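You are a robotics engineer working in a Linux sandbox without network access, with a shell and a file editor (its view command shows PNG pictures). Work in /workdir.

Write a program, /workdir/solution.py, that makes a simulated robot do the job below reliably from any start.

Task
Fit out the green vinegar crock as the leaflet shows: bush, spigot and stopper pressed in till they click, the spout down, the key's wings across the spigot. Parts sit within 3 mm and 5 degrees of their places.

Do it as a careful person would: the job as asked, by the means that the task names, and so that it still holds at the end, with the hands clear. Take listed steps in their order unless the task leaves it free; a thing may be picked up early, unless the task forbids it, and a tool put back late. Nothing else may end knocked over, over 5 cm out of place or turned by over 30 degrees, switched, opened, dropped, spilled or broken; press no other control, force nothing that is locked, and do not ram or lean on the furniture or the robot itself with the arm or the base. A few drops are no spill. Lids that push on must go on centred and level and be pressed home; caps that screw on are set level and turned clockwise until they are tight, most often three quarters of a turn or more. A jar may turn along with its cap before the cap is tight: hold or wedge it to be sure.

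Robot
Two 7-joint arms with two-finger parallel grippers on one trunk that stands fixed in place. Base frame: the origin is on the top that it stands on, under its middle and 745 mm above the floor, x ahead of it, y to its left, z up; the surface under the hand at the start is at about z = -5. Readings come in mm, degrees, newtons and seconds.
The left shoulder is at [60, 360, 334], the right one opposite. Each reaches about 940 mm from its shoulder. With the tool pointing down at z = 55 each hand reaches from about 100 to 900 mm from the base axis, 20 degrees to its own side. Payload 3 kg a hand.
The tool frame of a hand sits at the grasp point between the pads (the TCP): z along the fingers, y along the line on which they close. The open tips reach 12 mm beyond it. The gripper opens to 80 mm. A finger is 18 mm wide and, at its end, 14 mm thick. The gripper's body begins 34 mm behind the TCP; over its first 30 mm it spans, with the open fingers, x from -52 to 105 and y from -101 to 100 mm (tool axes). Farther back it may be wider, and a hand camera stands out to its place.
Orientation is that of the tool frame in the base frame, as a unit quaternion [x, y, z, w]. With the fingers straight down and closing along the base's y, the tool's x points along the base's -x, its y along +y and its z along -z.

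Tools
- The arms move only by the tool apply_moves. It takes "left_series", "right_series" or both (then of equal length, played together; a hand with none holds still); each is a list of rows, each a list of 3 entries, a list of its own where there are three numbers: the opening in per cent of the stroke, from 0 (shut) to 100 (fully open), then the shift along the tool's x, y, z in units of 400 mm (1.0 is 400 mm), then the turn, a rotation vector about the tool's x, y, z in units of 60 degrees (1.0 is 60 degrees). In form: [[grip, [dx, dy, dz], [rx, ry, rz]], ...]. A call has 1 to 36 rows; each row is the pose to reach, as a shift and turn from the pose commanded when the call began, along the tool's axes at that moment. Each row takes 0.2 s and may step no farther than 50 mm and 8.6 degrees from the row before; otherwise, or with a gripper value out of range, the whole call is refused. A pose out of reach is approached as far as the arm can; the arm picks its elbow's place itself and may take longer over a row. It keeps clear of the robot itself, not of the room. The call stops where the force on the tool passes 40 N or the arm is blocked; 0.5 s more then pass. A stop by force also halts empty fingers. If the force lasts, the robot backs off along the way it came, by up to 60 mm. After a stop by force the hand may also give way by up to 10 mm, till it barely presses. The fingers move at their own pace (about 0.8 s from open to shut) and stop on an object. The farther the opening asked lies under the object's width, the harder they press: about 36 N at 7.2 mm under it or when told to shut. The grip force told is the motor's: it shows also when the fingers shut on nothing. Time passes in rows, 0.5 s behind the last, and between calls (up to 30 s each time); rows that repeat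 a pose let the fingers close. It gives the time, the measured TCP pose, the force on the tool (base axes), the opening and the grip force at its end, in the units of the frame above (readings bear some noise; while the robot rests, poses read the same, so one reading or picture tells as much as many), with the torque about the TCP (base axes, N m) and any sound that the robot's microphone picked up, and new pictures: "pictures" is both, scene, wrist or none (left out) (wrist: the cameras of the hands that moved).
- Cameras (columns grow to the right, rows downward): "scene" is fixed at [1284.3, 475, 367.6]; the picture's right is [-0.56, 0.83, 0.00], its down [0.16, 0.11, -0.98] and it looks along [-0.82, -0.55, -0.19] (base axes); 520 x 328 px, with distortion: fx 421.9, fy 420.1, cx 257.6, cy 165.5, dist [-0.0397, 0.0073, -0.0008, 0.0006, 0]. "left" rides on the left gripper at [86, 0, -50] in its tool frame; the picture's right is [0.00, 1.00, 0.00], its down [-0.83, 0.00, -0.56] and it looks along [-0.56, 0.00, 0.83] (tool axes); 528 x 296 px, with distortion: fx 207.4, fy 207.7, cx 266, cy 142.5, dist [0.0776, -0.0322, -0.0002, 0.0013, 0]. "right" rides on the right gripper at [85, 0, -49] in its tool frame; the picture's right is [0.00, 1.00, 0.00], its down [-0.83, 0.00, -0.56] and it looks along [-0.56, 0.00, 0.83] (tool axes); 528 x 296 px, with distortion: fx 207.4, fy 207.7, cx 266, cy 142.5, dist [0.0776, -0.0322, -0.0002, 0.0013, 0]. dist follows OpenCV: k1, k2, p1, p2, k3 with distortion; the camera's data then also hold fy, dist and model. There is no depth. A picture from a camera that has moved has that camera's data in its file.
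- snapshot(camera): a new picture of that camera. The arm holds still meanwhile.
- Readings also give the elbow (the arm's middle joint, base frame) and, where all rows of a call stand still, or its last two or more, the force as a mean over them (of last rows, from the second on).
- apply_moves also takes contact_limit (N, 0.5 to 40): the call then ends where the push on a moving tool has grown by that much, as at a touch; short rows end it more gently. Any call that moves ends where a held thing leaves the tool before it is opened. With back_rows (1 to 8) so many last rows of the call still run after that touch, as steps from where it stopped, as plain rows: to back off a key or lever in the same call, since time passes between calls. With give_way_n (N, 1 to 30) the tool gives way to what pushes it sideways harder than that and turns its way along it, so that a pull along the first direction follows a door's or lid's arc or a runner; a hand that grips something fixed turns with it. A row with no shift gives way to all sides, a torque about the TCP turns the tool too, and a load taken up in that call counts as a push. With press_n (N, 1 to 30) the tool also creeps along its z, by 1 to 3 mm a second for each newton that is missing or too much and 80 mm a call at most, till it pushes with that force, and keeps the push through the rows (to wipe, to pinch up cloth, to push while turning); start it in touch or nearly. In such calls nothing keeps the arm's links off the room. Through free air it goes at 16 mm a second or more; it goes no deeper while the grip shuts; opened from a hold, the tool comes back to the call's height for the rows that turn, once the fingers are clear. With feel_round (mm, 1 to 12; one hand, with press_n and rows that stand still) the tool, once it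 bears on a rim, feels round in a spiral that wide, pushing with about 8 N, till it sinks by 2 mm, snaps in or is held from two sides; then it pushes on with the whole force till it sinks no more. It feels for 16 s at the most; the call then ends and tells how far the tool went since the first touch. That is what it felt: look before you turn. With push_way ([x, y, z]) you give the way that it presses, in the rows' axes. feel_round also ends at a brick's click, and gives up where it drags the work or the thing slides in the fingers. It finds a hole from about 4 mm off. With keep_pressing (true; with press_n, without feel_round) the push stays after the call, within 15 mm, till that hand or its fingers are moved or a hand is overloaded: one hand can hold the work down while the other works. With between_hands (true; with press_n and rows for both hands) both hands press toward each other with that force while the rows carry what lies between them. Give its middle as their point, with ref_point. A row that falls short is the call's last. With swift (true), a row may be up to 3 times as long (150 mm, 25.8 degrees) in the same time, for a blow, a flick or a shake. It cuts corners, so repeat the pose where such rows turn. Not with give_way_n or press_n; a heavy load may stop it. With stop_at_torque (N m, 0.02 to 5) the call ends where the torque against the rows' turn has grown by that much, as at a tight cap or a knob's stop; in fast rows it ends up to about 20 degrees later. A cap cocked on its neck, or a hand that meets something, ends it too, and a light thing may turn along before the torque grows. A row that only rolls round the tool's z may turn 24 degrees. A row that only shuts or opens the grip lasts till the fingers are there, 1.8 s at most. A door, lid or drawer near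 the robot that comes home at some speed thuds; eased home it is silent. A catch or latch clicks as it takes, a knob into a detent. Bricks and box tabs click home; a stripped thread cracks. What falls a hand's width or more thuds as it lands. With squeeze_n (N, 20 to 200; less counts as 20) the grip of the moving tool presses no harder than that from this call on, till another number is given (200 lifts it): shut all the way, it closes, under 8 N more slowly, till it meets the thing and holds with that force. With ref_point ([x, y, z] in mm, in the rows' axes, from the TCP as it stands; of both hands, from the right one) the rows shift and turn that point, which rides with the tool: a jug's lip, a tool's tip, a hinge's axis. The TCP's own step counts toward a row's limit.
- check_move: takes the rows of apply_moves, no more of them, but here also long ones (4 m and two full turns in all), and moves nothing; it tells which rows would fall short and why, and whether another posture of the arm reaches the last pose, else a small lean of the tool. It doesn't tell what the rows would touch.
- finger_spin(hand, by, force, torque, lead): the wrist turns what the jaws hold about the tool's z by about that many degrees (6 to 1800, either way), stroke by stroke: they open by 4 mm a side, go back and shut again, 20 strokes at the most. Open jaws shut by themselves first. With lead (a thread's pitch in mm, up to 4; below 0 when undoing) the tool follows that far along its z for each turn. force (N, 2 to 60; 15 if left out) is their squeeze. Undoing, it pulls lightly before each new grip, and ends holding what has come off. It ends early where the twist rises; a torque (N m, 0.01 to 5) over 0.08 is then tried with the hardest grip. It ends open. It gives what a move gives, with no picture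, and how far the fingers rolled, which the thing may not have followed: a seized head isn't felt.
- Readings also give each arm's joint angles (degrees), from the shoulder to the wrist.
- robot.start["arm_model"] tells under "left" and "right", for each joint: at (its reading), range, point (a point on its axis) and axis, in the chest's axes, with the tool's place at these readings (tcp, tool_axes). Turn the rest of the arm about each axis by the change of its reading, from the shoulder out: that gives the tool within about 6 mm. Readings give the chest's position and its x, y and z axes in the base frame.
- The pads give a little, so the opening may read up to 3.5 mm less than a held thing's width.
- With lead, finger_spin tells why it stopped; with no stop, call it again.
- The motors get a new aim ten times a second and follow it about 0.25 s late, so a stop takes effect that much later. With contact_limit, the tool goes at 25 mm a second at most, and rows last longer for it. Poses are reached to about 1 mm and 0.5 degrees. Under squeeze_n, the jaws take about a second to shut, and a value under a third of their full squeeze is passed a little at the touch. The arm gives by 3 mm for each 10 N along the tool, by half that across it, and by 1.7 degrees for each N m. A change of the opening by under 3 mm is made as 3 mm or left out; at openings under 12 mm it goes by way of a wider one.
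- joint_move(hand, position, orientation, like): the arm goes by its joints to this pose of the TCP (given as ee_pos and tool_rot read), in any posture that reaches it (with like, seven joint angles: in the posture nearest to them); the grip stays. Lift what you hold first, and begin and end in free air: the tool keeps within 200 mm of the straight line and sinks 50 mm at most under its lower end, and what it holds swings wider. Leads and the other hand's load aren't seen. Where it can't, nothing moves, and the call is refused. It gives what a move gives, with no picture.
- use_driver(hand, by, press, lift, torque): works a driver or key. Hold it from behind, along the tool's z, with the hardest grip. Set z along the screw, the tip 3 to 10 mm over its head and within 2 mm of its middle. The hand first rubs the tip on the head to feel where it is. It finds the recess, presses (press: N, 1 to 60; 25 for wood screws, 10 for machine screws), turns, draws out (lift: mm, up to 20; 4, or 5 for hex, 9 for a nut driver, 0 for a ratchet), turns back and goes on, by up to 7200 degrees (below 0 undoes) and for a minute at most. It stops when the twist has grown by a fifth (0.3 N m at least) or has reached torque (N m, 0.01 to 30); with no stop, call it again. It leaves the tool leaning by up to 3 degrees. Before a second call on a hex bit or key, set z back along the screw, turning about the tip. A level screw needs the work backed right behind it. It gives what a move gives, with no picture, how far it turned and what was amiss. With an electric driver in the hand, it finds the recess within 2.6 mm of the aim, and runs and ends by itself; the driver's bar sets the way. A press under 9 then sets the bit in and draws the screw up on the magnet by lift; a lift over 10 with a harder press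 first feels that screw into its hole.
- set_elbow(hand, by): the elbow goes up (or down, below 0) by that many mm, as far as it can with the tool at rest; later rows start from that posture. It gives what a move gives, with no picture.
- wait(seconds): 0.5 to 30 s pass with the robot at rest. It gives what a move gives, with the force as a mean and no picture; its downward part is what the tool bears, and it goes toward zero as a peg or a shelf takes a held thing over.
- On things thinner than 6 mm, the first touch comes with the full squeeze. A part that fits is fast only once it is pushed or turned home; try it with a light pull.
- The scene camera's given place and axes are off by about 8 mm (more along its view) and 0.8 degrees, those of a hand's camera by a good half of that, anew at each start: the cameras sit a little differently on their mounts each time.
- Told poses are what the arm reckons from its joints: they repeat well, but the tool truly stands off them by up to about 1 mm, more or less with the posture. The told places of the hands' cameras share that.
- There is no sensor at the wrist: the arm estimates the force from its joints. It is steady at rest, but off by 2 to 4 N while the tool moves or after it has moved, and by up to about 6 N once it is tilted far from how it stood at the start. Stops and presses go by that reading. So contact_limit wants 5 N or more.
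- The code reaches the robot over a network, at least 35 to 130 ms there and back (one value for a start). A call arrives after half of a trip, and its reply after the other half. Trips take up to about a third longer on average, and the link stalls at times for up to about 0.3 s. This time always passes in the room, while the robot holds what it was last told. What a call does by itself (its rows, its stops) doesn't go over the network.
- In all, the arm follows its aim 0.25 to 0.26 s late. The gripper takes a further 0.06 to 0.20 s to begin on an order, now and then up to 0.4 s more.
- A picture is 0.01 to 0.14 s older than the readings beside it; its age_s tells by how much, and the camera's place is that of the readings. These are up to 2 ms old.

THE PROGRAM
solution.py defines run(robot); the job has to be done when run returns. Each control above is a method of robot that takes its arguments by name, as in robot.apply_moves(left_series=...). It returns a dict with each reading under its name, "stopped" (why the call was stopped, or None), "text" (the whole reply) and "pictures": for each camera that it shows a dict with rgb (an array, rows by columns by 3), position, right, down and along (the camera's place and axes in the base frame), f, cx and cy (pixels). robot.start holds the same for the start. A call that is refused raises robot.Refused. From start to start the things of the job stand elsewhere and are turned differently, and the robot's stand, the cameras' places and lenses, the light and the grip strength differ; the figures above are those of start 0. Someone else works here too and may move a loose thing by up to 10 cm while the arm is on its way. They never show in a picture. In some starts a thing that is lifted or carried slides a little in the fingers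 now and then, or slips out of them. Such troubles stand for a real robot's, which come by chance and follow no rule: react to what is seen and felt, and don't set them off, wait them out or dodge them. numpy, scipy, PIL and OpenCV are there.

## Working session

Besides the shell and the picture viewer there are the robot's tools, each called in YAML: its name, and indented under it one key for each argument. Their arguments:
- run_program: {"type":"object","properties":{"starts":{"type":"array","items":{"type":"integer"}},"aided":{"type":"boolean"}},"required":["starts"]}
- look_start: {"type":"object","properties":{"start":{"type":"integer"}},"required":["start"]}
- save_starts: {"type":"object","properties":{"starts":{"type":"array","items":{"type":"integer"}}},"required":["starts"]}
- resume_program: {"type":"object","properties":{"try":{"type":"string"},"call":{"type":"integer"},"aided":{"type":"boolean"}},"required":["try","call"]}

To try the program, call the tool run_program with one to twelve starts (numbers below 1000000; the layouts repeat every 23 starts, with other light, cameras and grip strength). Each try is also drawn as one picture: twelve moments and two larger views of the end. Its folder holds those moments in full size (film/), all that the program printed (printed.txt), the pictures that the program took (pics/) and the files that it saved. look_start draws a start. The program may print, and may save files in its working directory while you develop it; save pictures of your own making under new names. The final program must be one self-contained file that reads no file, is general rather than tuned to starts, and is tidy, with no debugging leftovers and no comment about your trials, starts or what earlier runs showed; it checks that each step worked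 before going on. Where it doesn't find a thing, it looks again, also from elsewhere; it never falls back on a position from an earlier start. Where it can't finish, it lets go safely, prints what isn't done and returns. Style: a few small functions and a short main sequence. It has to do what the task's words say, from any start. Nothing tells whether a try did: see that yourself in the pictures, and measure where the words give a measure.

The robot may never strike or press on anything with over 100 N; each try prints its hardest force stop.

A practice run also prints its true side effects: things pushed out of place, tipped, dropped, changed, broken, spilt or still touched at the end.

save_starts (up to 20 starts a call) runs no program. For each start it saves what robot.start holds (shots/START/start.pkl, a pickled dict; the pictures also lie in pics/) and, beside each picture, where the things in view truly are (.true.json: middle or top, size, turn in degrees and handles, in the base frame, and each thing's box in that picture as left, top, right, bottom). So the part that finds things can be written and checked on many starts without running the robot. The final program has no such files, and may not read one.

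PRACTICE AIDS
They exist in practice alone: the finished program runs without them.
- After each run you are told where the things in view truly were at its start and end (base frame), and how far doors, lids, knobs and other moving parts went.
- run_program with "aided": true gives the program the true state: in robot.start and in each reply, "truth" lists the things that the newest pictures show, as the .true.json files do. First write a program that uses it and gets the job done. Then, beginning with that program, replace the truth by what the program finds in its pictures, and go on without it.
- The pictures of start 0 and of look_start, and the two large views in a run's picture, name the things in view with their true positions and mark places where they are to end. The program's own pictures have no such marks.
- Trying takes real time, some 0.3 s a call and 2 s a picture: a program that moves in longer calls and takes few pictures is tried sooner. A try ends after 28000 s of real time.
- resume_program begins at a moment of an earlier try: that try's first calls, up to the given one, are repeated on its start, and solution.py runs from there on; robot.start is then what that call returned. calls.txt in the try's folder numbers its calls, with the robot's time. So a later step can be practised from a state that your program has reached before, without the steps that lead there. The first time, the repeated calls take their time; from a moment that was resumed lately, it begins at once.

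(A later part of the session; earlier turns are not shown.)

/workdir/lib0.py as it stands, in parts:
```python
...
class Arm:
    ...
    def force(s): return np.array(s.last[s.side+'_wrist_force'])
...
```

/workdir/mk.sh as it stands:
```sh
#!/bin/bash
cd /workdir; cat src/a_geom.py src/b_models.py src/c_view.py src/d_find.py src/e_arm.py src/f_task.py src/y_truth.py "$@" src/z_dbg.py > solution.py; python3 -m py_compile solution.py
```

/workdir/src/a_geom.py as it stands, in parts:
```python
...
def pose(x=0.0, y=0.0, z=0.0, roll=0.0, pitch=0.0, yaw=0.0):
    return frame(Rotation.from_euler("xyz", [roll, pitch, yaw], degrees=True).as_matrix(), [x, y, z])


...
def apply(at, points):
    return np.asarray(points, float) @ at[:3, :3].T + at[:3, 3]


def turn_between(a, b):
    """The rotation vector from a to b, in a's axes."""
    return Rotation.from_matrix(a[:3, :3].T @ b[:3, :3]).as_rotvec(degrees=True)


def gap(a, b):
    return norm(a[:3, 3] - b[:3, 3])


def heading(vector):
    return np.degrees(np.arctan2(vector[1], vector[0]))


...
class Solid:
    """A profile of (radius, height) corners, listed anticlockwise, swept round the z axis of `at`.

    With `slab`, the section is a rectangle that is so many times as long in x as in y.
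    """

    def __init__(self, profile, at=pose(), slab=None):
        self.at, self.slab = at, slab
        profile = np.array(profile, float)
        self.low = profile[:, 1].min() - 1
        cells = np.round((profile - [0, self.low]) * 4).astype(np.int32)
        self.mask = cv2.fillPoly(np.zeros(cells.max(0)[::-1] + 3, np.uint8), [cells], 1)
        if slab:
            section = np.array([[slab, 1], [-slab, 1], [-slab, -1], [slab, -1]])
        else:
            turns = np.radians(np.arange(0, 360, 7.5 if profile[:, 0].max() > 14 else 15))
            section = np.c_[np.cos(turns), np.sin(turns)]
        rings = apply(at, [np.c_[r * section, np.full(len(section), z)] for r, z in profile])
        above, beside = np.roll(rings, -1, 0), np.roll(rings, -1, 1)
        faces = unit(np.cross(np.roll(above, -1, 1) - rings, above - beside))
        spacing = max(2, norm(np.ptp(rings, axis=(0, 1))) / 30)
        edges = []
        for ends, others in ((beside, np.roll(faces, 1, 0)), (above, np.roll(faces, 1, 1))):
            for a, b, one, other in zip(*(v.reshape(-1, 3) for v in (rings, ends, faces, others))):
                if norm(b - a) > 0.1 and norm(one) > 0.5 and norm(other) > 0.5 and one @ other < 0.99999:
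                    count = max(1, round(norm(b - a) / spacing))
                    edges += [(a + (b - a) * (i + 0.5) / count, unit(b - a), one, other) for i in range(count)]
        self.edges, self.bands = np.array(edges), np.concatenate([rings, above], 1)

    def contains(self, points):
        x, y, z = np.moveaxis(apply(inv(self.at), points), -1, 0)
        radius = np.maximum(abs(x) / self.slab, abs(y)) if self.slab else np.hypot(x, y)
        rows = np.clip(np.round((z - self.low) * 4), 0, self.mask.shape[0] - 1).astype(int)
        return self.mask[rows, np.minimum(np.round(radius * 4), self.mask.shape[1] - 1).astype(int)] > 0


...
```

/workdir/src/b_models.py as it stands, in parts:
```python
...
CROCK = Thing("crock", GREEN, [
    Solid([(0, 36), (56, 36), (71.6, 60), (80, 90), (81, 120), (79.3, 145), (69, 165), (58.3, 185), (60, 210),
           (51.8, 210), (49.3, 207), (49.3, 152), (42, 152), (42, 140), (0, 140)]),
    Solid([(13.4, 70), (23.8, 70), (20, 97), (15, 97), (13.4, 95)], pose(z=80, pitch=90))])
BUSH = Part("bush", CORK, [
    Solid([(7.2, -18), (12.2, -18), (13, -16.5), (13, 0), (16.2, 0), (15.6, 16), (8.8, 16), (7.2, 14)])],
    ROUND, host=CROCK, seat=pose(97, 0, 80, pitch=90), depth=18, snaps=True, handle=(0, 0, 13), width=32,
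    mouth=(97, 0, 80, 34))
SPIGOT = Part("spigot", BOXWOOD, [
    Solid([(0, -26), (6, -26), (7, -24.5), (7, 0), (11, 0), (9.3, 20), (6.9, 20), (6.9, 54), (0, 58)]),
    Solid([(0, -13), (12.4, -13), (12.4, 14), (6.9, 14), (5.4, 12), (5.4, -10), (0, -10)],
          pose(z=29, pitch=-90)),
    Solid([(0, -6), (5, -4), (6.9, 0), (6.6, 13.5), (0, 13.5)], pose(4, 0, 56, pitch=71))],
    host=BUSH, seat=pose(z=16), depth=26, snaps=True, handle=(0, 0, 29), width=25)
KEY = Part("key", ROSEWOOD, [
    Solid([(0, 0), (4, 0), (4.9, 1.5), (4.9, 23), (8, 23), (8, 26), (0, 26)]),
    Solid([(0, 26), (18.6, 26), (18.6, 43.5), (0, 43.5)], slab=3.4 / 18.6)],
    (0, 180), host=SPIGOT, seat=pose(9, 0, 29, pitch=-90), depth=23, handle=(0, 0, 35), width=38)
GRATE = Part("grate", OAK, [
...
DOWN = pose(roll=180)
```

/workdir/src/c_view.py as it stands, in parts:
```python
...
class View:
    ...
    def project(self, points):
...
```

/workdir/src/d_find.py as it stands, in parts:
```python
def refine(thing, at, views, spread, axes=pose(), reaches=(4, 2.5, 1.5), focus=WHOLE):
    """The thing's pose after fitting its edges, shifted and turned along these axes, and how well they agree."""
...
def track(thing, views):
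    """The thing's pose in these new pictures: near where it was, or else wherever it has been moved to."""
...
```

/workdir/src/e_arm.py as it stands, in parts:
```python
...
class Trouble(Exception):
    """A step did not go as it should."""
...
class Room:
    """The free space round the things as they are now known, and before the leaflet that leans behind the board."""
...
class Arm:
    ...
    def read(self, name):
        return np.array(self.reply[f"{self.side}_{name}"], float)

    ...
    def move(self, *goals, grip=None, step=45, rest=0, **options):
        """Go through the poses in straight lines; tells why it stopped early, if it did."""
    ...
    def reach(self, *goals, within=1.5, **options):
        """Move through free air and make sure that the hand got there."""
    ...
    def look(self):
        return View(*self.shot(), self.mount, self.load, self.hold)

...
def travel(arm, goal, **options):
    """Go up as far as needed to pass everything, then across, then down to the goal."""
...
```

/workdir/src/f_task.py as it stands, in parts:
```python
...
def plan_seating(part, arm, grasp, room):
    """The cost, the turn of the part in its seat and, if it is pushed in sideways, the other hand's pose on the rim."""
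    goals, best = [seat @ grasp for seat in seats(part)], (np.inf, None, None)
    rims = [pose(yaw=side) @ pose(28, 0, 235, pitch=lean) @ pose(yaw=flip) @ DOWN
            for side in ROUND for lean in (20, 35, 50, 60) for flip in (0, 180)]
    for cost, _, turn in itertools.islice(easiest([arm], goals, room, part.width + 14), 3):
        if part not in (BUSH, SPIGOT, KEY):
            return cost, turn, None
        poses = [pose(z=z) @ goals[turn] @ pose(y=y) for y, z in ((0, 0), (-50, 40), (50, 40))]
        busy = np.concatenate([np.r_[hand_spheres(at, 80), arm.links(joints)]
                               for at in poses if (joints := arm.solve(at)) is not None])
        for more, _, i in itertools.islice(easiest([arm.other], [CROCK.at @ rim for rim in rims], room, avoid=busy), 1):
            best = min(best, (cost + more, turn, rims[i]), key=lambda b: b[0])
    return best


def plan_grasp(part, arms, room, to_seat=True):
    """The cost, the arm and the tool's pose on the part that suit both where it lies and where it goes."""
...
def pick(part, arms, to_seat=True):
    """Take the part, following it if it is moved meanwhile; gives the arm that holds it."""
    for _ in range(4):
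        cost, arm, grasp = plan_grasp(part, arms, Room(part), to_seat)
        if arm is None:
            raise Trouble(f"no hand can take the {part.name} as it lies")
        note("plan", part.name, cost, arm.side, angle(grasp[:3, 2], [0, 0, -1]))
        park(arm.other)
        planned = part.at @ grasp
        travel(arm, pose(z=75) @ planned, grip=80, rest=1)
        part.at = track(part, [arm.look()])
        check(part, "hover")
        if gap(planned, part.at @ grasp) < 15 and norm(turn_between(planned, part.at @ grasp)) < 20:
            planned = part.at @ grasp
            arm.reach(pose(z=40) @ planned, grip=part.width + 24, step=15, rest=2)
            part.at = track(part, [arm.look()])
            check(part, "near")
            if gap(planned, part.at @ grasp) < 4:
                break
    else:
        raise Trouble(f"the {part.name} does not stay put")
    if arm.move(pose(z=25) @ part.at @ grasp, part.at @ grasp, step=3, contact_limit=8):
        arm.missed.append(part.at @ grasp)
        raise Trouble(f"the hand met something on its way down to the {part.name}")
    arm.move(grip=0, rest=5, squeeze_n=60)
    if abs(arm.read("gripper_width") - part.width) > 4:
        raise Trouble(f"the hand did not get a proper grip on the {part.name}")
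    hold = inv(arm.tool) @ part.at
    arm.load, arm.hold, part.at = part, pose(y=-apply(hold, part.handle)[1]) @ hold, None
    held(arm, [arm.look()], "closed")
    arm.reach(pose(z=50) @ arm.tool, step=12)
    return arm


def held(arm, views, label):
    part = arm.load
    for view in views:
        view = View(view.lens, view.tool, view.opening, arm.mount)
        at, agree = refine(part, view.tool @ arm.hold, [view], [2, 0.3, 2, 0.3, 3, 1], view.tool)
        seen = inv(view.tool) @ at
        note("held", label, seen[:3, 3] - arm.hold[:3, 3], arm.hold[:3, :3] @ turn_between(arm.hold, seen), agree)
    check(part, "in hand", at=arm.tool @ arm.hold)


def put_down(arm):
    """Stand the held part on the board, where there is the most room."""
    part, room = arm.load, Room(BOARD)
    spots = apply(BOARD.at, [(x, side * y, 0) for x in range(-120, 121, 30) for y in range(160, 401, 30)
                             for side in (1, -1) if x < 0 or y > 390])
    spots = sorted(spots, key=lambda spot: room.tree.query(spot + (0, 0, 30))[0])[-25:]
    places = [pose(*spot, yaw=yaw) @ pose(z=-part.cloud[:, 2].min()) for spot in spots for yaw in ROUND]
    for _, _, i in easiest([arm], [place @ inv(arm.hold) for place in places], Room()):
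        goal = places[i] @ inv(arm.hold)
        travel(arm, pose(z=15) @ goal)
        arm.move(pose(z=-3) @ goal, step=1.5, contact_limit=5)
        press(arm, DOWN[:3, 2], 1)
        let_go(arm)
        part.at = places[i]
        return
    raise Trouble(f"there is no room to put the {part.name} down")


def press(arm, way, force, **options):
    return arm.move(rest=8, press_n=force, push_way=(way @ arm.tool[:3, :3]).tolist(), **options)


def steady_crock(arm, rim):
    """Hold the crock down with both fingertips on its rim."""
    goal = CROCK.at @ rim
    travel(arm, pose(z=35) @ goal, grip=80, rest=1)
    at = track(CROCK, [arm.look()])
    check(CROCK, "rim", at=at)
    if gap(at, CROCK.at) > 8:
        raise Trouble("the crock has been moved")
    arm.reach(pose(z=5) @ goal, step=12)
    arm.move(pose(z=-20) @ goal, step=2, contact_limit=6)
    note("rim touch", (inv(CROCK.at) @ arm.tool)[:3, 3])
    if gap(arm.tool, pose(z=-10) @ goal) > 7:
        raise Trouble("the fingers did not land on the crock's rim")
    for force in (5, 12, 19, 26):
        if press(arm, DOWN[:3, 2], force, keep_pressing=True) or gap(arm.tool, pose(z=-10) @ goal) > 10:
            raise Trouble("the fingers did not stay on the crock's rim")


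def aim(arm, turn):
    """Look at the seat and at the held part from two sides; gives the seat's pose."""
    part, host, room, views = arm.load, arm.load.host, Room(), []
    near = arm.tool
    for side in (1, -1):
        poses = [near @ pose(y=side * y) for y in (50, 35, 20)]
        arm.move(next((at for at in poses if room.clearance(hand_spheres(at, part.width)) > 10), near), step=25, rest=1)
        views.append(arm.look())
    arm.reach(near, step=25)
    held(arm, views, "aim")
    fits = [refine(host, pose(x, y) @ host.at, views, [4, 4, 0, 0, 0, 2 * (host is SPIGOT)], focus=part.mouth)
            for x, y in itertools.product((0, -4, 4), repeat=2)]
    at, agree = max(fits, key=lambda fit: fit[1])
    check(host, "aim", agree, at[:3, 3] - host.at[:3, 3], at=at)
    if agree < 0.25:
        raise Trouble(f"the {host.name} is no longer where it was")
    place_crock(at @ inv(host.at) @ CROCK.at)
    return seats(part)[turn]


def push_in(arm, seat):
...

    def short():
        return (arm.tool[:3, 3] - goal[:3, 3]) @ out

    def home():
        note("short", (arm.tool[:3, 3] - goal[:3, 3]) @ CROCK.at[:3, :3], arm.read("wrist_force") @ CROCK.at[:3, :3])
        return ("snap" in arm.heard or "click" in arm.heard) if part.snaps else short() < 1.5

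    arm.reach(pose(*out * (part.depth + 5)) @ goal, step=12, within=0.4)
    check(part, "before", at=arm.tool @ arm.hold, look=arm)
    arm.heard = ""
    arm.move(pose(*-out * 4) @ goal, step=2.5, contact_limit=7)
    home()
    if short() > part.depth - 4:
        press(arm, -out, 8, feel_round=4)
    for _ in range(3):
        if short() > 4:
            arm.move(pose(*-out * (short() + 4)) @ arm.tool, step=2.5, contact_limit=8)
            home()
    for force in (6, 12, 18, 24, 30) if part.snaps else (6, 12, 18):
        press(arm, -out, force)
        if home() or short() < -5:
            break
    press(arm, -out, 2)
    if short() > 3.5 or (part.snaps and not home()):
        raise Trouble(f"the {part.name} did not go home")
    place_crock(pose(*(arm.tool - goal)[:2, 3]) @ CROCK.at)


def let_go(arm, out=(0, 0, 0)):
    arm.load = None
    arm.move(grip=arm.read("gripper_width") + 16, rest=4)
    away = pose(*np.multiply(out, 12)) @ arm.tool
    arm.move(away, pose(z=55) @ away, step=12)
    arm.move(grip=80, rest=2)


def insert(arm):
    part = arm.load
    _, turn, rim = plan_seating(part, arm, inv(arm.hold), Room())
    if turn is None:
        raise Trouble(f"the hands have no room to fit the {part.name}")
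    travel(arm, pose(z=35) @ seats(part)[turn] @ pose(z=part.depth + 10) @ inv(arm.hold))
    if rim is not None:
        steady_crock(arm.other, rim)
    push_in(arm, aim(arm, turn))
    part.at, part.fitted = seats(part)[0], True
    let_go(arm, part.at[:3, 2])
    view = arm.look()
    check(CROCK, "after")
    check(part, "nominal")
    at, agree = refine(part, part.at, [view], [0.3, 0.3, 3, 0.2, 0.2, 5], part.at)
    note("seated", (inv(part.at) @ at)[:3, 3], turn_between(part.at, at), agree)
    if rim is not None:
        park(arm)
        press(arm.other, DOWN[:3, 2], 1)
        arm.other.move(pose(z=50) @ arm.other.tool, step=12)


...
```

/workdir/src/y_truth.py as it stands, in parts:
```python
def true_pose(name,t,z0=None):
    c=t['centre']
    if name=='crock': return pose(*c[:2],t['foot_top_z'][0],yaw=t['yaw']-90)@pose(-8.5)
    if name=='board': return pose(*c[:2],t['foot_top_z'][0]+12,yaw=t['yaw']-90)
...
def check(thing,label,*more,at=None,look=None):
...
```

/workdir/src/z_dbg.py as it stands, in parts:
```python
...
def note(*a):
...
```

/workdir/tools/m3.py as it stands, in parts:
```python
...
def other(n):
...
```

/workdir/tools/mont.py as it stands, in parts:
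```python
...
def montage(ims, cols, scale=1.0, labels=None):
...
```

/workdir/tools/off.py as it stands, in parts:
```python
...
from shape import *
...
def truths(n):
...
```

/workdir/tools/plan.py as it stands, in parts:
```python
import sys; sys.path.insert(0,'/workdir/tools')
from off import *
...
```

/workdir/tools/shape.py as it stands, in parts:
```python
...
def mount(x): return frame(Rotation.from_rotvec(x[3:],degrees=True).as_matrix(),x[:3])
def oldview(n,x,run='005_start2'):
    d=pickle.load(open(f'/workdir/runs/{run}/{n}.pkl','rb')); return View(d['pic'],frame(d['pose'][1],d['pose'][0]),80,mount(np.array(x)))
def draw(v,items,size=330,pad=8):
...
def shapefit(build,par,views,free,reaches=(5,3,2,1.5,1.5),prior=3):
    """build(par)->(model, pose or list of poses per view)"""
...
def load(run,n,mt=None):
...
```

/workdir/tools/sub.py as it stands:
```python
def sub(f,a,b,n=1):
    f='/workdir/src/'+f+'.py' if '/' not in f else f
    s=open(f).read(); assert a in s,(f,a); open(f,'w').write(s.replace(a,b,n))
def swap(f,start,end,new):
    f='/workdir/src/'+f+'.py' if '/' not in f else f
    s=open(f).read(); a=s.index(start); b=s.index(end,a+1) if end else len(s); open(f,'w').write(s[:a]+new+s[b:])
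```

View /workdir/v/a.png

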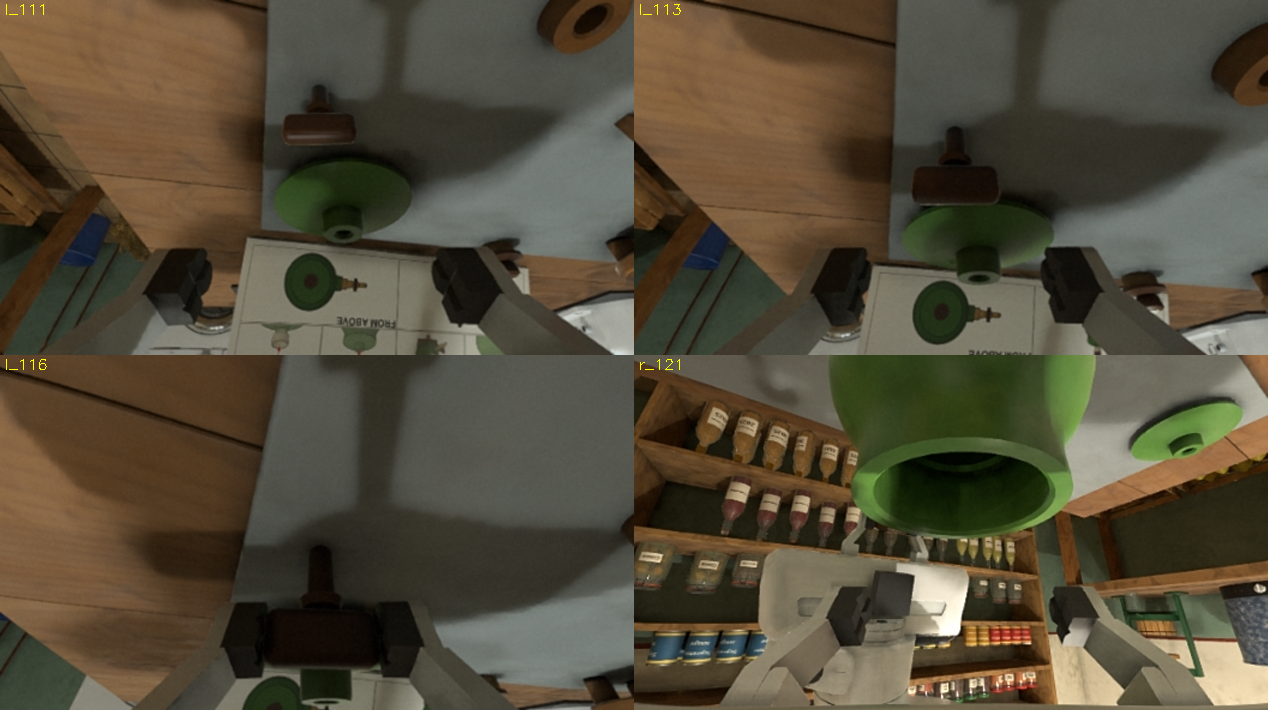

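```bash
cd /workdir && python3 - <<'E'
import sys; sys.path.insert(0,'tools')
from sub import *
sub('a_geom','''in x as in y.
''','''in x as in y. With `stretch`, the halves of
    the round section are drawn apart by that much each way along y.
''')
sub('a_geom','''slab=None):
        self.at, self.slab = at, slab''','''slab=None, stretch=0):
        self.at, self.slab, self.stretch = at, slab, stretch''')
sub('a_geom','''np.radians(np.arange(0, 360, 7.5 if profile[:, 0].max() > 14 else 15))''','''np.radians(np.arange(3.75, 360, 7.5) if profile[:, 0].max() > 14 else np.arange(7.5, 360, 15))''')
sub('a_geom','''        rings = apply(at, [np.c_[r * section, np''','''        drawn = np.sign(section) * [0, stretch]
        rings = apply(at, [np.c_[r * section + drawn, np''')
sub('a_geom','''        radius = np.maximum(abs(x) / self.slab, abs(y)) if''','''        y = np.maximum(abs(y) - self.stretch, 0)
        radius = np.maximum(abs(x) / self.slab, y) if''')
E
cat > tools/m9.py <<'E'
from off import *
mt={'right':mount(np.array([-1.99,5.38,-14.21,0,0,.15])),'left':mount(np.array([-0.87,5.28,10.58,0,0,.3]))}
import re
V=[]
for run in ('014_start0','015_start0'):
    L=open(f'/workdir/runs/{run}/log.txt').read().split('===== key')[1]
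    ns=[int(x) for x in re.findall(r'^(\d+) snapshot',L,re.M)][:3]
    V+=[load(run,n,mt) for n in ns[:2]]
def build(p):
    r=p['r'];c=p['c']
    prof=[(0,p['z0'])]+[(r-c+c*np.sin(a),p['z0']+c-c*np.cos(a)) for a in np.radians([15,45,75])]+[(r-c+c*np.sin(a),p['z1']-c+c*np.cos(a)) for a in np.radians([75,45,15])]+[(0,p['z1'])]
    return [Solid([(0,0),(p['rs']-1,0),(p['rs'],1.5),(p['rs'],p['zc']),(p['rc'],p['zc']),(p['rc'],p['z0']),(0,p['z0'])]),Solid(prof,stretch=p['s'])],pose(p['x'],p['y'],p['z'],yaw=p['yaw'])
at=true_pose('key',V[0].truth['key'])
p=dict(r=3.6,c=3,z0=26,z1=44,rs=4.9,zc=23,rc=8,s=15.5,x=at[0,3],y=at[1,3],z=at[2,3],yaw=heading(at[:3,0]))
p=shapefit(build,p,V,['r','z0','z1','rs','zc','rc','s','x','y','z','yaw'],reaches=(3,2,1.5,1.5),prior=1.5); print(at[:3,3],heading(at[:3,0]))
cv2.imwrite('/workdir/v/a.png',montage([draw(v,[build(p)],310) for v in V],4,1,['']*4))
E
cd tools && python3 m9.py
```

```text
{'r': 6.2, 'z0': 28.8, 'z1': 43.1, 'rs': 4.3, 'zc': 23.0, 'rc': 7.9, 's': 12.4, 'x': 577.4, 'y': 302.4, 'z': 7.7, 'yaw': 3.0} med 0.34
[576. 303.   7.] 3.0000000000000004
```

View /workdir/v/a.png

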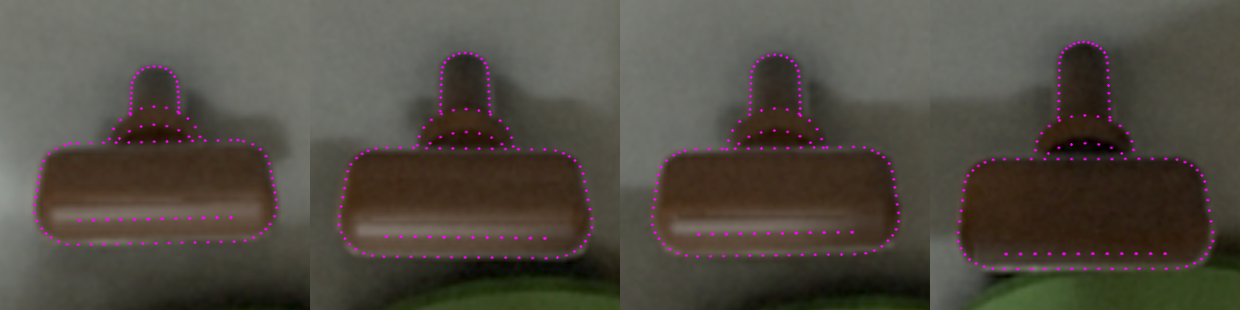

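```bash
cd /workdir && python3 - <<'E'
import sys; sys.path.insert(0,'tools')
from sub import *
sub('a_geom','''        spacing = max''','''        faces[profile[:, 0] + np.roll(profile[:, 0], -1) == 0] = 0
        spacing = max''')
E
cat > tools/m9.py <<'E'
from off import *
M={0:([-0.87,5.28,10.58],[-1.99,5.38,-14.21]),2:([-.3,0,8.2],[-.5,1.4,-7.1]),3:([-1.04,4.86,9.55],[4.46,-2.76,11.15]),4:([-2.6,-3.7,9.3],[-1.3,-4.7,1.9])}
V=[];S=[]
for run in ('005_start2','006_start3','007_start4','014_start0'):
    s=int(run[-1]); mt={h:mount(np.r_[m,0,0,0]) for h,m in zip(('left','right'),M[s])}; T=truths(s)
    for f in sorted(glob.glob(f'/workdir/runs/{run}/?_[0-9]*.pkl')):
        try: v=load(run,int(f[-7:-4]),mt)
        except Exception as e: continue
        if 'key' in v.truth and norm(np.subtract(v.truth['key']['centre'],T['key']['centre']))<1.5 and norm(v.eye-T['key']['centre'])<330 and v.opening>45:
            px=v.project(np.array(T['key']['centre']))
            if 20<px[0]<508 and 20<px[1]<276: V.append(v); S.append(s); v.T=T
print([(s,v.n) for s,v in zip(S,V)])
def build(p):
    r=p['r'];c=p['c']
    prof=[(0,p['z0'])]+[(r-c+c*np.sin(a),p['z0']+c-c*np.cos(a)) for a in np.radians([15,45,75])]+[(r-c+c*np.sin(a),p['z1']-c+c*np.cos(a)) for a in np.radians([75,45,15])]+[(0,p['z1'])]
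    return [Solid([(0,0),(p['rs']-1,0),(p['rs'],1.5),(p['rs'],p['zc']),(p['rc'],p['zc']),(p['rc'],p['zd']),(0,p['zd'])]),Solid(prof,stretch=p['s'])],[pose(p[f'x{s}'],p[f'y{s}'],0.5)@true_pose('key',v.T['key']) for s,v in zip(S,V)]
p=dict(r=4,c=3,z0=27,z1=44,rs=4.6,zc=23,zd=26,rc=8,s=15); fr=[f'{a}{s}' for s in set(S) for a in 'xy']; p.update({k:0 for k in fr})
p=shapefit(build,p,V,['r','z0','z1','rs','zc','zd','rc','s']+fr,reaches=(3,2,1.5,1.5),prior=1.5)
m,ats=build(p)
cv2.imwrite('/workdir/v/a.png',montage([draw(v,[(m,a)],210) for v,a in zip(V,ats)],6,1,['']*len(V)))
E
cd tools && python3 m9.py
```

```text
[(3, 56), (3, 58), (3, 109), (3, 112), (0, 107), (0, 109), (0, 71)]
{'r': 4.7, 'z0': 26.7, 'z1': 43.9, 'rs': 4.7, 'zc': 22.7, 'zd': 22.8, 'rc': 8.0, 's': 14.0, 'x0': 0.6, 'y0': -0.6, 'x3': 0.4, 'y3': 0.7} med 0.37
```

View /workdir/v/a.png

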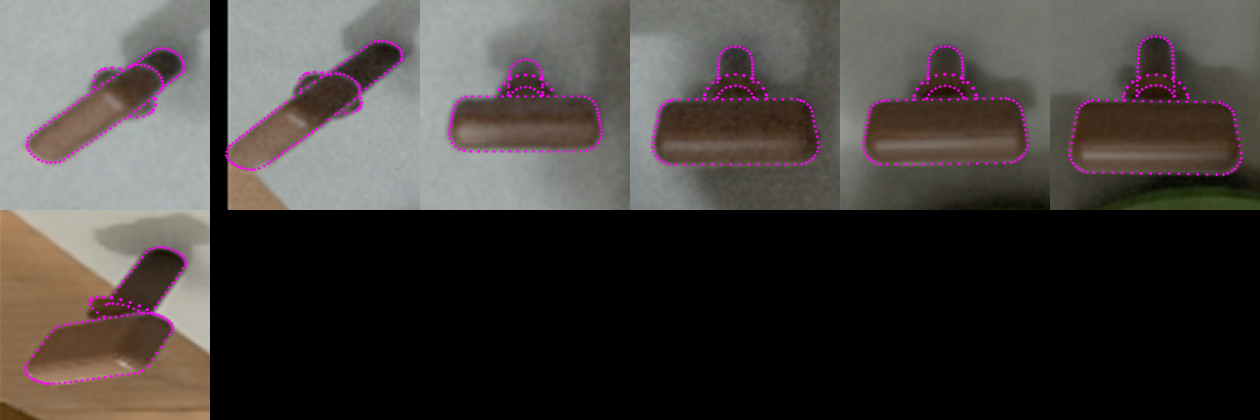

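```bash
cd /workdir && python3 - <<'E'
import sys; sys.path.insert(0,'tools')
from sub import *
swap('b_models','    Solid([(0, 0), (4, 0), (4.9, 1.5)','    (0, 180), host','''    Solid([(0, 0), (3.7, 0), (4.7, 1.5), (4.7, 22.2), (8, 22.2), (8, 23.4), (0, 27)]),
    Solid([(0, 26.7), (2.5, 26.8), (3.8, 27.6), (4.6, 28.9), (4.6, 41.7), (3.8, 43), (2.5, 43.8), (0, 43.9)],
          stretch=14.1)],
''')
swap('f_task','def press(','def steady','''def press(arm, way, force, zero, travel=8, until=lambda: False):
    """Inch along the way, forward or back, until the push is that force. `zero` is the force's reading in free air."""
    start = arm.tool
    for _ in range(25):
        missing = force + (arm.read("wrist_force") - zero) @ way
        if abs(missing) < 2.5 or until() or gap(start, arm.tool) > travel:
            break
        if stopped := arm.move(pose(*way * np.clip(missing / 10, -1.5, 1)) @ arm.tool, rest=2):
            raise Trouble(stopped)
    note("press", force, missing, _)
    return abs(missing) < 2.5


''')
sub('f_task','''        arm.move(pose(z=-3) @ goal, step=1.5, contact_limit=5)
        press(arm, DOWN[:3, 2], 1)
''','''        arm.move(pose(z=-3) @ goal, step=1.5, contact_limit=5)
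''')
swap('f_task','    arm.move(pose(z=-20) @ goal, step=2','def aim','''    arm.move(pose(z=-20) @ goal, step=2, contact_limit=6)
    note("rim touch", (inv(CROCK.at) @ arm.tool)[:3, 3])
    if gap(arm.tool, pose(z=-10) @ goal) > 7 or not press(arm, DOWN[:3, 2], 28, arm.read("wrist_force")):
        raise Trouble("the fingers did not land on the crock's rim")


''')
swap('f_task','    if short() > part.depth - 4:','    if short() > 3.5','''    if short() > part.depth - 4:
        arm.move(rest=8, press_n=8, feel_round=4, push_way=(-out @ goal[:3, :3]).tolist())
    for _ in range(3):
        if short() > 4:
            arm.move(pose(*-out * (short() + 4)) @ arm.tool, step=2.5, contact_limit=8)
            home()
    if short() < part.depth - 4:
        press(arm, -out, 33 if part.snaps else 16, zero, short() + 5, snapped)
        home()
        press(arm, -out, 2, zero, 3)
''')
sub('f_task','''        return ("snap" in arm.heard or "click" in arm.heard) if part.snaps else short() < 1.5
''','''
    def snapped():
        return "snap" in arm.heard or "click" in arm.heard
''')
sub('f_task','part.snaps and not home()','part.snaps and not snapped()')
sub('f_task','''    arm.heard = ""
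''','''    arm.heard, zero = "", arm.read("wrist_force")
''')
sub('f_task','''        press(arm.other, DOWN[:3, 2], 1)
        arm.other.move(pose(z=50) @ arm.other.tool, step=12)''','''        arm.other.move(pose(z=45) @ arm.other.tool, step=6)''')
swap('f_task','        travel(arm, pose(z=75) @ planned','    else:\n        raise Trouble(f"the {part.name} does not stay','''        travel(arm, pose(z=75) @ planned, grip=80, rest=1)
        views = [arm.look()]
        part.at = track(part, views)
        check(part, "hover")
        if gap(planned, part.at @ grasp) < 15 and norm(turn_between(planned, part.at @ grasp)) < 20:
            arm.reach(pose(z=40) @ part.at @ grasp, grip=part.width + 24, step=15, rest=2)
            views.append(arm.look())
            if gap(part.at, track(part, views[1:])) < 3:
                part.at, _ = refine(part, part.at, views, [3, 3, 0, 0, 0, 3])
                check(part, "near")
                break
''')
E
./mk.sh
```

```text
(no output)
```

run_program:
  starts: [0,3]
  aided: true

```text
start 0: the program ran to its end; ended at 152 s after 80 calls; force stops 0; side effects: crock is still touched; crock bush is still touched; picture: runs/016_start0/film.png
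truly, at the start (base frame, mm): spigot key middle [576.0, 303.0, 29.0], turned 93.0 degrees; round wooden grate middle [306.0, -332.0, 33.0], turned 91.0 degrees; stoneware lid middle [466.0, 279.0, 27.0], turned -28.0 degrees; filling cup middle [474.0, -417.0, 39.0], turned -120.0 degrees; cork bush middle [518.0, -313.0, 29.0], turned 81.0 degrees; boxwood spigot middle [591.0, 90.0, 35.0], turned 81.0 degrees; knobbed stopper middle [367.0, 80.0, 25.0], turned 140.0 degrees; stoneware crock middle [433.0, -98.0, 112.0], turned 81.0 degrees; leaflet middle [223.0, 199.0, 127.0], turned 78.0 degrees
truly, at the end (base frame, mm): spigot key middle [575.0, 303.0, 29.0], turned 93.0 degrees; round wooden grate middle [306.0, -332.0, 33.0], turned 91.0 degrees; stoneware lid middle [466.0, 279.0, 27.0], turned -28.0 degrees; filling cup middle [474.0, -417.0, 39.0], turned -120.0 degrees; cork bush middle [515.0, -110.0, 87.0], turned 81.0 degrees; boxwood spigot middle [591.0, 90.0, 35.0], turned 81.0 degrees; knobbed stopper middle [367.0, 79.0, 25.0], turned 140.0 degrees; crock parts board middle [493.0, -107.0, 17.0], turned 81.0 degrees; stoneware crock middle [427.0, -97.0, 112.0], turned 81.0 degrees; brown carton back bottom flap middle [528.0, -37.0, -215.0], turned to 0.0 degrees (shut 90.0, open 0.0); brown carton front bottom flap middle [505.0, -185.0, -224.0], turned to 0.0 degrees (shut 90.0, open 0.0); brown carton left bottom flap middle [496.0, -219.0, -217.0], turned to 0.0 degrees (shut 90.0, open 0.0); leaflet middle [223.0, 199.0, 127.0], turned 78.0 degrees
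truly, parts that move: brown carton left bottom flap turns from 90 (shut) to 0 (open) degrees: 0 at the start, 0 to 0 on the way, 0 at the end; brown carton front bottom flap turns from 90 (shut) to 0 (open) degrees: 0 at the start, 0 to 0 on the way, 0 at the end; brown carton back bottom flap turns from 90 (shut) to 0 (open) degrees: 0 at the start, 0 to 0 on the way, 0 at the end
Traceback (most recent call last):
  File "solution.py", line 1004, in run
    try: _run(_spy)
         ~~~~^^^^^^
  File "solution.py", line 953, in run
    insert(pick(part, arms))
    ~~~~~~^^^^^^^^^^^^^^^^^^
  File "solution.py", line 924, in insert
    push_in(arm, aim(arm, turn))
    ~~~~~~~^^^^^^^^^^^^^^^^^^^^^
  File "solution.py", line 904, in push_in
    raise Trouble(f"the {part.name} did not go home")
<run_path>.Trouble: the bush did not go home

start 3: the program ran to its end; ended at 211 s after 107 calls; force stops 1, the hardest at 40 N; side effects: crock spigot is still touched; picture: runs/016_start3/film.png
truly, at the start (base frame, mm): spigot key middle [631.0, 295.0, 27.0], turned 114.0 degrees; round wooden grate middle [326.0, -362.0, 31.0], turned 0.0 degrees; stoneware lid middle [493.0, 315.0, 25.0], turned -11.0 degrees; filling cup middle [417.0, -389.0, 37.0], turned -79.0 degrees; cork bush middle [561.0, -264.0, 27.0], turned 83.0 degrees; boxwood spigot middle [622.0, 141.0, 34.0], turned 83.0 degrees; knobbed stopper middle [420.0, 180.0, 24.0], turned -144.0 degrees; stoneware crock middle [470.0, -51.0, 110.0], turned 83.0 degrees; leaflet middle [229.0, 221.0, 126.0], turned 77.0 degrees
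truly, at the end (base frame, mm): spigot key middle [631.0, 295.0, 27.0], turned 114.0 degrees; round wooden grate middle [326.0, -362.0, 31.0], turned 0.0 degrees; stoneware lid middle [493.0, 315.0, 25.0], turned -11.0 degrees; filling cup middle [417.0, -389.0, 37.0], turned -79.0 degrees; cork bush middle [555.0, -64.0, 85.0], turned 82.0 degrees; boxwood spigot middle [627.0, -74.0, 116.0], turned 82.0 degrees; knobbed stopper middle [420.0, 180.0, 24.0], turned -144.0 degrees; stoneware crock middle [469.0, -52.0, 110.0], turned 82.0 degrees; crock parts board middle [530.0, -59.0, 16.0], turned 83.0 degrees; brown carton back bottom flap middle [563.0, 13.0, -216.0], turned to 0.0 degrees (shut 90.0, open 0.0); brown carton front bottom flap middle [544.0, -136.0, -225.0], turned to 0.0 degrees (shut 90.0, open 0.0); brown carton left bottom flap middle [535.0, -170.0, -219.0], turned to 0.0 degrees (shut 90.0, open 0.0); brown carton right bottom flap middle [563.0, 48.0, -222.0], turned to -0.0 degrees (shut 90.0, open 0.0); leaflet middle [229.0, 221.0, 126.0], turned 77.0 degrees
truly, parts that move: brown carton left bottom flap turns from 90 (shut) to 0 (open) degrees: 0 at the start, 0 to 0 on the way, 0 at the end; brown carton front bottom flap turns from 90 (shut) to 0 (open) degrees: 0 at the start, 0 to 0 on the way, 0 at the end; brown carton back bottom flap turns from 90 (shut) to 0 (open) degrees: 0 at the start, 0 to 0 on the way, 0 at the end; brown carton right bottom flap turns from 90 (shut) to 0 (open) degrees: -0 at the start, -0 to -0 on the way, -0 at the end
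Traceback (most recent call last):
  File "solution.py", line 1004, in run
    try: _run(_spy)
         ~~~~^^^^^^
  File "solution.py", line 953, in run
    insert(pick(part, arms))
    ~~~~~~^^^^^^^^^^^^^^^^^^
  File "solution.py", line 923, in insert
    steady_crock(arm.other, rim)
    ~~~~~~~~~~~~^^^^^^^^^^^^^^^^
  File "solution.py", line 851, in steady_crock
    if gap(arm.tool, pose(z=-10) @ goal) > 7 or not press(arm, DOWN[:3, 2], 28, arm.read("wrist_force")):
                                                    ~~~~~^^^^^^^^^^^^^^^^^^^^^^^^^^^^^^^^^^^^^^^^^^^^^^^
  File "solution.py", line 835, in press
    raise Trouble(stopped)
<run_path>.Trouble: stopped in row 2 (right hand): the force on the tool passed its limit at 40 N (the readings are from after the stop); the commanded pose is now the measured one
```

```bash
cd /workdir && for r in 016_start0; do echo RUN $r; ./lg $r '^#|heard|LIMIT|reach|feel' | sed -n '/== spigot/,$p' | grep -vE 'travel|find |survey|hover|track|held aim|rim |in hand|after' | sed -E 's/ w=[^ ]* q=\[[^]]*\]//'; done
```

```text
RUN 016_start0
```

```bash
cd /workdir && ./lg 016_start0 . | sed -n '/rim touch/,$p' | grep -v -E 'held|snapshot' | sed -E 's/ w=[^ ]* q=\[[^]]*\]//; s/ \{\}//'; ./lg 016_start3 . | tail -7; grep -E '^(5[0-9]|7[0-9]) ' runs/016_start0/calls.txt | head -3 | cut -c1-300
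```

```text
# rim touch [-23.56 14.14 223.71]
41 left t=107.5 p=[403.8, -79.8, 231.4] F=[1.5, 0.0, 0.5] 
42 left t=108.6 p=[403.8, -79.8, 231.4] F=[0.9, 1.5, 3.2] 
43 left t=109.8 p=[403.8, -79.8, 231.4] F=[0.6, 2.5, 5.8] 
44 left t=111.0 p=[403.8, -79.8, 231.3] F=[0.0, 3.5, 8.3] 
45 left t=112.1 p=[403.8, -79.8, 231.3] F=[-0.4, 4.2, 10.9] 
46 left t=113.3 p=[403.8, -79.8, 231.3] F=[-0.9, 5.3, 13.4] 
47 left t=114.4 p=[403.8, -79.8, 231.3] F=[-0.9, 5.2, 13.5] 
48 left t=115.6 p=[403.8, -79.8, 231.3] F=[-1.2, 6.1, 16.0] 
49 left t=116.7 p=[403.8, -79.9, 231.3] F=[-1.8, 7.1, 18.5] 
50 left t=117.9 p=[403.8, -79.9, 231.3] F=[-2.1, 8.1, 21.2] 
51 left t=119.0 p=[403.8, -79.9, 231.3] F=[-2.6, 8.9, 23.6] 
# press 28 2.0 11
52 right t=120.4 p=[570.0, -76.5, 150.2] F=[-2.6, 0.6, 0.0] 
54 right t=122.2 p=[556.4, -162.1, 99.7] F=[-1.0, 1.8, 1.4] 
56 right t=123.5 p=[564.9, -119.3, 124.6] F=[-2.3, -0.2, 1.0] 
# in hand bush err [ 0.6 -1. 1.1] yaw 0.1 tilt 90
# aim crock err [-0.6 -0.7 0.7] yaw 0.3 tilt 90 0.66 [ 0.04 -0.65 -0. ]
57 right t=125.1 p=[558.2, -119.0, 89.9] F=[-1.4, 1.2, 3.2] 
58 right t=126.1 p=[557.5, -118.6, 88.4] F=[-2.2, 0.8, 2.1] 
59 right t=127.0 p=[557.9, -119.1, 90.4] F=[-2.3, 0.8, 1.2] 
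60 right t=128.0 p=[558.0, -118.7, 89.1] F=[-1.2, 1.2, 1.4] 
# before bush err [-0.3 -0.4 0.5] yaw 0.1 tilt 90
62 right {contact_limit: 7} t=131.0 p=[536.8, -115.4, 89.2] F=[-0.7, 0.6, 1.1] stopped in row 11: TOUCH
# short [ 1.55 0.09 -0.06] [-0.78 0.49 1.1 ]
63 right t=132.1 p=[536.9, -115.1, 88.7] F=[0.8, 1.2, 0.2] 
64 right t=133.3 p=[536.9, -115.1, 88.7] F=[0.7, 1.1, 0.3] 
65 right t=134.4 p=[535.5, -115.4, 89.0] F=[3.0, -1.5, 2.5] 
66 right t=135.6 p=[535.4, -115.5, 89.0] F=[5.0, -0.2, 2.0] 
67 right t=136.8 p=[535.3, -115.6, 89.1] F=[8.2, 0.4, 0.9] 
68 right t=137.9 p=[535.3, -115.6, 89.1] F=[8.2, 0.4, 1.0] 
69 right t=139.1 p=[535.2, -115.8, 89.1] F=[12.2, 0.6, 0.2] 
70 right t=140.2 p=[535.0, -115.8, 89.3] F=[13.2, -0.5, 0.4] 
71 right t=141.4 p=[534.0, -115.8, 90.0] F=[13.0, -0.6, 0.5] 
72 right t=142.6 p=[531.8, -115.3, 90.0] F=[11.7, -0.5, 0.0] 
73 right t=143.7 p=[531.8, -115.3, 90.0] F=[11.9, -0.6, 0.3] 
74 right t=144.9 p=[530.5, -114.8, 89.9] F=[10.7, -0.8, 0.6] 
75 right t=146.0 p=[528.5, -114.8, 90.2] F=[10.6, 2.0, -0.1] 
# press 33 21.45 13
# short [-6.74 -0.56 0.94] [10.18 3.57 -0.1 ]
76 right t=147.2 p=[528.6, -114.8, 90.1] F=[7.9, 2.8, 0.5] 
77 right t=148.4 p=[528.6, -114.7, 90.1] F=[5.4, 1.0, 0.6] 
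78 right t=149.5 p=[528.6, -114.7, 90.1] F=[5.5, 1.0, 0.6] 
79 right t=150.7 p=[528.6, -114.7, 90.0] F=[4.4, 2.4, 0.9] 
80 right t=151.8 p=[528.6, -114.3, 89.7] F=[2.9, 0.8, 1.6] 
# press 2 -2.11 5
101 right {} t=203.8 p=[434.6, -62.9, 230.4] F=[-3.6, -5.3, 10.5] w=80.1/0.1 q=[-20, -14, 65, 160, 16, -6, 10] 
102 right {} t=205.0 p=[434.6, -62.9, 230.3] F=[-4.9, -6.8, 14.3] w=80.1/0.2 q=[-20, -14, 65, 160, 16, -6, 10] 
103 right {} t=206.2 p=[434.6, -62.9, 230.3] F=[-6.3, -8.2, 18.0] w=80.1/0.2 q=[-20, -14, 65, 160, 16, -6, 10] 
104 right {} t=207.4 p=[434.6, -62.9, 230.3] F=[-8.5, -9.5, 22.3] w=80.1/0.1 q=[-20, -14, 65, 160, 16, -6, 10] 
105 right {} t=208.6 p=[434.6, -62.8, 230.3] F=[-7.9, -10.0, 22.3] w=80.1/0.1 q=[-20, -14, 65, 160, 16, -6, 10] 
106 right {} t=209.9 p=[434.1, -62.1, 230.4] F=[1.6, -3.4, 14.6] w=79.8/0.0 q=[-20, -15, 66, 160, 16, -6, 10] 
107 right {} t=210.7 p=[434.3, -60.6, 230.2] F=[-0.9, -1.9, 2.1] w=80.1/0.1 q=[-20, -15, 66, 159, 16, -5, 10] stopped in row 2: LIMIT 40 N 
50 117.9 s apply_moves
51 119.0 s apply_moves
52 120.4 s apply_moves
```

```bash
cd /workdir && python3 - <<'E'
import pickle,glob
for r in ('016_start0','016_start3','015_start0'):
  for f in sorted(glob.glob(f'/workdir/runs/{r}/*.pkl'),key=lambda f:f[-7:]):
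    d=pickle.load(open(f,'rb')); l=d['last']
    if abs(l['left_ee_pos'][2]-231)<6: print(r,f[-9:],l['left_ee_pos'],l['left_wrist_force'],l['left_wrist_torque'])
E
python3 - <<'E'
import sys; sys.path.insert(0,'/workdir/tools')
from sub import *
import shutil; shutil.copy('/workdir/src/f_task.py','/tmp/f_press.py')
swap('f_task','    rims = [pose','    for cost, _, turn','''    rims = [pose(yaw=side) @ pose(54.5, 0, 202, yaw=flip) @ pose(pitch=lean) @ DOWN
            for side in ROUND for flip in (90, 270) for lean in (-30, -15, 0, 15, 30)]
''')
sub('f_task','rims], room, avoid=busy)','rims], room, 40, busy)')
E
OMP_NUM_THREADS=1 python3 tools/plan.py 0 3 4 5 7 9 10 15 16 18 | sed -E 's/\| gr.*//'
```

```text
016_start0 r_053.pkl [403.8, -79.9, 231.3] [-2.4, 8.5, 23.6] [-0.04, 0.24, 0.22]
016_start0 r_055.pkl [403.8, -79.9, 231.3] [-2.5, 8.9, 23.7] [-0.02, 0.25, 0.19]
016_start0 r_061.pkl [403.6, -79.9, 231.6] [-2.5, 8.1, 23.4] [0.02, 0.21, 0.24]
016_start3 r_057.pkl [437.9, -33.6, 230.3] [-4.5, 8.4, 28.4] [0.81, -0.09, 0.09]
016_start3 r_059.pkl [437.9, -33.6, 230.3] [-4.0, 7.5, 27.6] [0.63, 0.01, 0.0]
016_start3 r_062.pkl [437.7, -33.7, 230.3] [-4.5, 11.5, 29.4] [-0.48, 0.97, -0.87]
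016_start3 r_082.pkl [437.9, -33.7, 230.3] [3.7, 0.6, 0.7] [-0.04, 0.41, -0.26]
015_start0 r_047.pkl [403.6, -79.3, 231.7] [-0.9, 5.9, 25.5] [-0.05, 0.47, 0.12]
015_start0 r_049.pkl [403.6, -79.3, 231.7] [-0.8, 6.6, 25.9] [-0.08, 0.53, 0.08]
015_start0 r_055.pkl [403.6, -79.4, 231.7] [-1.0, 6.3, 25.7] [-0.11, 0.56, 0.07]
015_start0 r_063.pkl [403.6, -79.5, 231.7] [-0.4, 5.2, 25.2] [-0.02, 0.5, 0.13]
015_start0 r_088.pkl [403.8, -80.8, 231.3] [-1.8, 7.9, 26.3] [-0.07, 0.27, 0.18]
015_start0 r_090.pkl [403.8, -80.8, 231.3] [-1.5, 7.3, 26.2] [-0.07, 0.26, 0.17]
015_start0 r_096.pkl [403.8, -80.9, 231.3] [-1.9, 7.3, 26.3] [-0.08, 0.27, 0.19]
015_start0 r_106.pkl [403.6, -81.1, 231.3] [-1.7, 7.0, 26.8] [-0.11, 0.38, 0.08]multiprocessing.pool.RemoteTraceback: 
"""
Traceback (most recent call last):
  File "/workdir/tools/plan.py", line 11, in one
    arm,g=plan_grasp(p,arms); c,turn,rim=plan_seating(p,arm,g); goal=seats(p)[turn]@g
          ~~~~~~~~~~^^^^^^^^
TypeError: plan_grasp() missing 1 required positional argument: 'room'
"""

The above exception was the direct cause of the following exception:

Traceback (most recent call last):
  File "/workdir/tools/plan.py", line 21, in <module>
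    for s in P.imap(one,[int(a) for a in sys.argv[1:]] or range(23)): print(s)
             ~~~~~~^^^^^^^^^^^^^^^^^^^^^^^^^^^^^^^^^^^^^^^^^^^^^^^^^
TypeError: plan_grasp() missing 1 required positional argument: 'room'
```

```bash
cd /workdir && python3 - <<'E'
import sys; sys.path.insert(0,'/workdir/tools')
from sub import *
sub('/workdir/tools/plan.py','arm,g=plan_grasp(p,arms); c,turn,rim=plan_seating(p,arm,g)','''_,arm,g=plan_grasp(p,arms,Room(p))
            if arm is None: raise Trouble()
            c,turn,rim=plan_seating(p,arm,g,Room(p))''')
E
OMP_NUM_THREADS=1 python3 tools/plan.py 0 3 4 5 7 9 10 15 16 18 | sed -E 's/\| gr.*//'
```

```text
 0 yaw  -9 | bu r 50/56 c151 rim90,0,D ap77 | sp r 20/20 c146 rim90,15,D ap33 | ke l 20/20 c160 rim-90,15,D ap37 
 3 yaw  -7 | bu r 50/56 c152 rim90,0,D ap76 | sp l 15/15 c174 rim-90,30,D ap30 | ke l 15/15 c159 rim-90,30,D ap44 
 4 yaw -48 | bu r 30/41 c144 rim120,0,D ap58 | sp r 25/25 c128 rim-120,0,D ap44 | ke NONE 
 5 yaw -51 | bu r 30/41 c143 rim120,0,D ap58 | sp r 25/25 c126 rim-120,0,D ap45 | ke r 25/25 c123 rim-120,0,D ap49 
 7 yaw -34 | bu r 30/41 c149 rim120,0,D ap54 | sp r 15/15 c157 rim90,15,D ap30 | ke NONE 
 9 yaw -14 | bu r 25/38 c175 rim90,15,D ap59 | sp r 20/20 c146 rim120,15,D ap35 | ke l 20/20 c171 rim-90,30,D ap53 
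10 yaw  -2 | bu r 45/52 c174 rim90,0,D ap43 | sp r 25/25 c155 rim60,30,D ap41 | ke r 25/25 c150 rim60,30,D ap54 
15 yaw -15 | bu r 50/56 c151 rim90,0,D ap79 | sp l 25/25 c171 rim-60,30,D ap39 | ke l 25/25 c167 rim180,30,D ap40 
16 yaw -38 | bu r 50/56 c159 rim90,0,D ap79 | sp r 25/25 c139 rim-120,0,D ap41 | ke NONE 
18 yaw -12 | bu r 50/56 c151 rim90,0,D ap76 | sp r 25/25 c140 rim90,15,D ap51 | ke r 20/20 c142 rim90,15,D ap37 
```

```bash
cd /workdir && python3 - <<'E'
import sys; sys.path.insert(0,'/workdir/tools')
from sub import *
sub('f_task','part not in (BUSH, SPIGOT, KEY):','part not in (BUSH, SPIGOT):')
sub('f_task','((0, 0), (-50, 40), (50, 40))','((0, 0), (-30, 35), (30, 35))')
sub('f_task','for y in (50, 35, 20)','for y in (30, 15)')
swap('f_task','def steady_crock','def aim','''def steady_crock(arm, rim):
    """Pinch the crock's rim."""
    goal = CROCK.at @ rim
    travel(arm, pose(z=45) @ goal, grip=40, rest=1)
    at = track(CROCK, [arm.look()])
    check(CROCK, "rim", at=at)
    if gap(at, CROCK.at) > 8:
        raise Trouble("the crock has been moved")
    take(arm, goal, 11)


''')
swap('f_task','    if arm.move(pose(z=25) @ part.at @ grasp','    hold = inv(arm.tool)','''    take(arm, part.at @ grasp, part.width)
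''')
sub('f_task','def held(','''def take(arm, goal, width):
    """Come down on the goal and shut the fingers on something that wide."""
    if arm.move(pose(z=25) @ goal, goal, step=3, contact_limit=8):
        arm.missed.append(goal)
        raise Trouble(f"the {arm.side} hand met something on its way down")
    arm.move(grip=0, rest=5, squeeze_n=60)
    if abs(arm.read("gripper_width") - width) > 4:
        raise Trouble(f"the {arm.side} hand did not get a proper grip")


def held(''')
sub('f_task','''        press(arm, -out, 33 if part.snaps else 16, zero''','''        if part in (BUSH, SPIGOT):
            press(arm.other, DOWN[:3, 2], 22, arm.other.read("wrist_force"))
        press(arm, -out, 33 if part.snaps else 7 if part is KEY else 14, zero''')
sub('f_task','''        arm.other.move(pose(z=45) @ arm.other.tool, step=6)''','''        let_go(arm.other)''')
sub('f_task','''        press(arm, -out, 2, zero, 3)
''','''        press(arm, -out, 2, zero, 3)
        if part in (BUSH, SPIGOT):
            press(arm.other, DOWN[:3, 2], 0, rest, 3)
''')
sub('f_task','''            press(arm.other, DOWN[:3, 2], 22, arm.other.read("wrist_force"))''','''            rest = arm.other.read("wrist_force")
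            press(arm.other, DOWN[:3, 2], 22, rest)''')
sub('f_task','np.clip(missing / 10, -1.5, 1)','np.clip(missing / 6, -3, 1.3)')
sub('f_task','within=0.4','within=0.8')
E
./mk.sh
```

```text
(no output)
```

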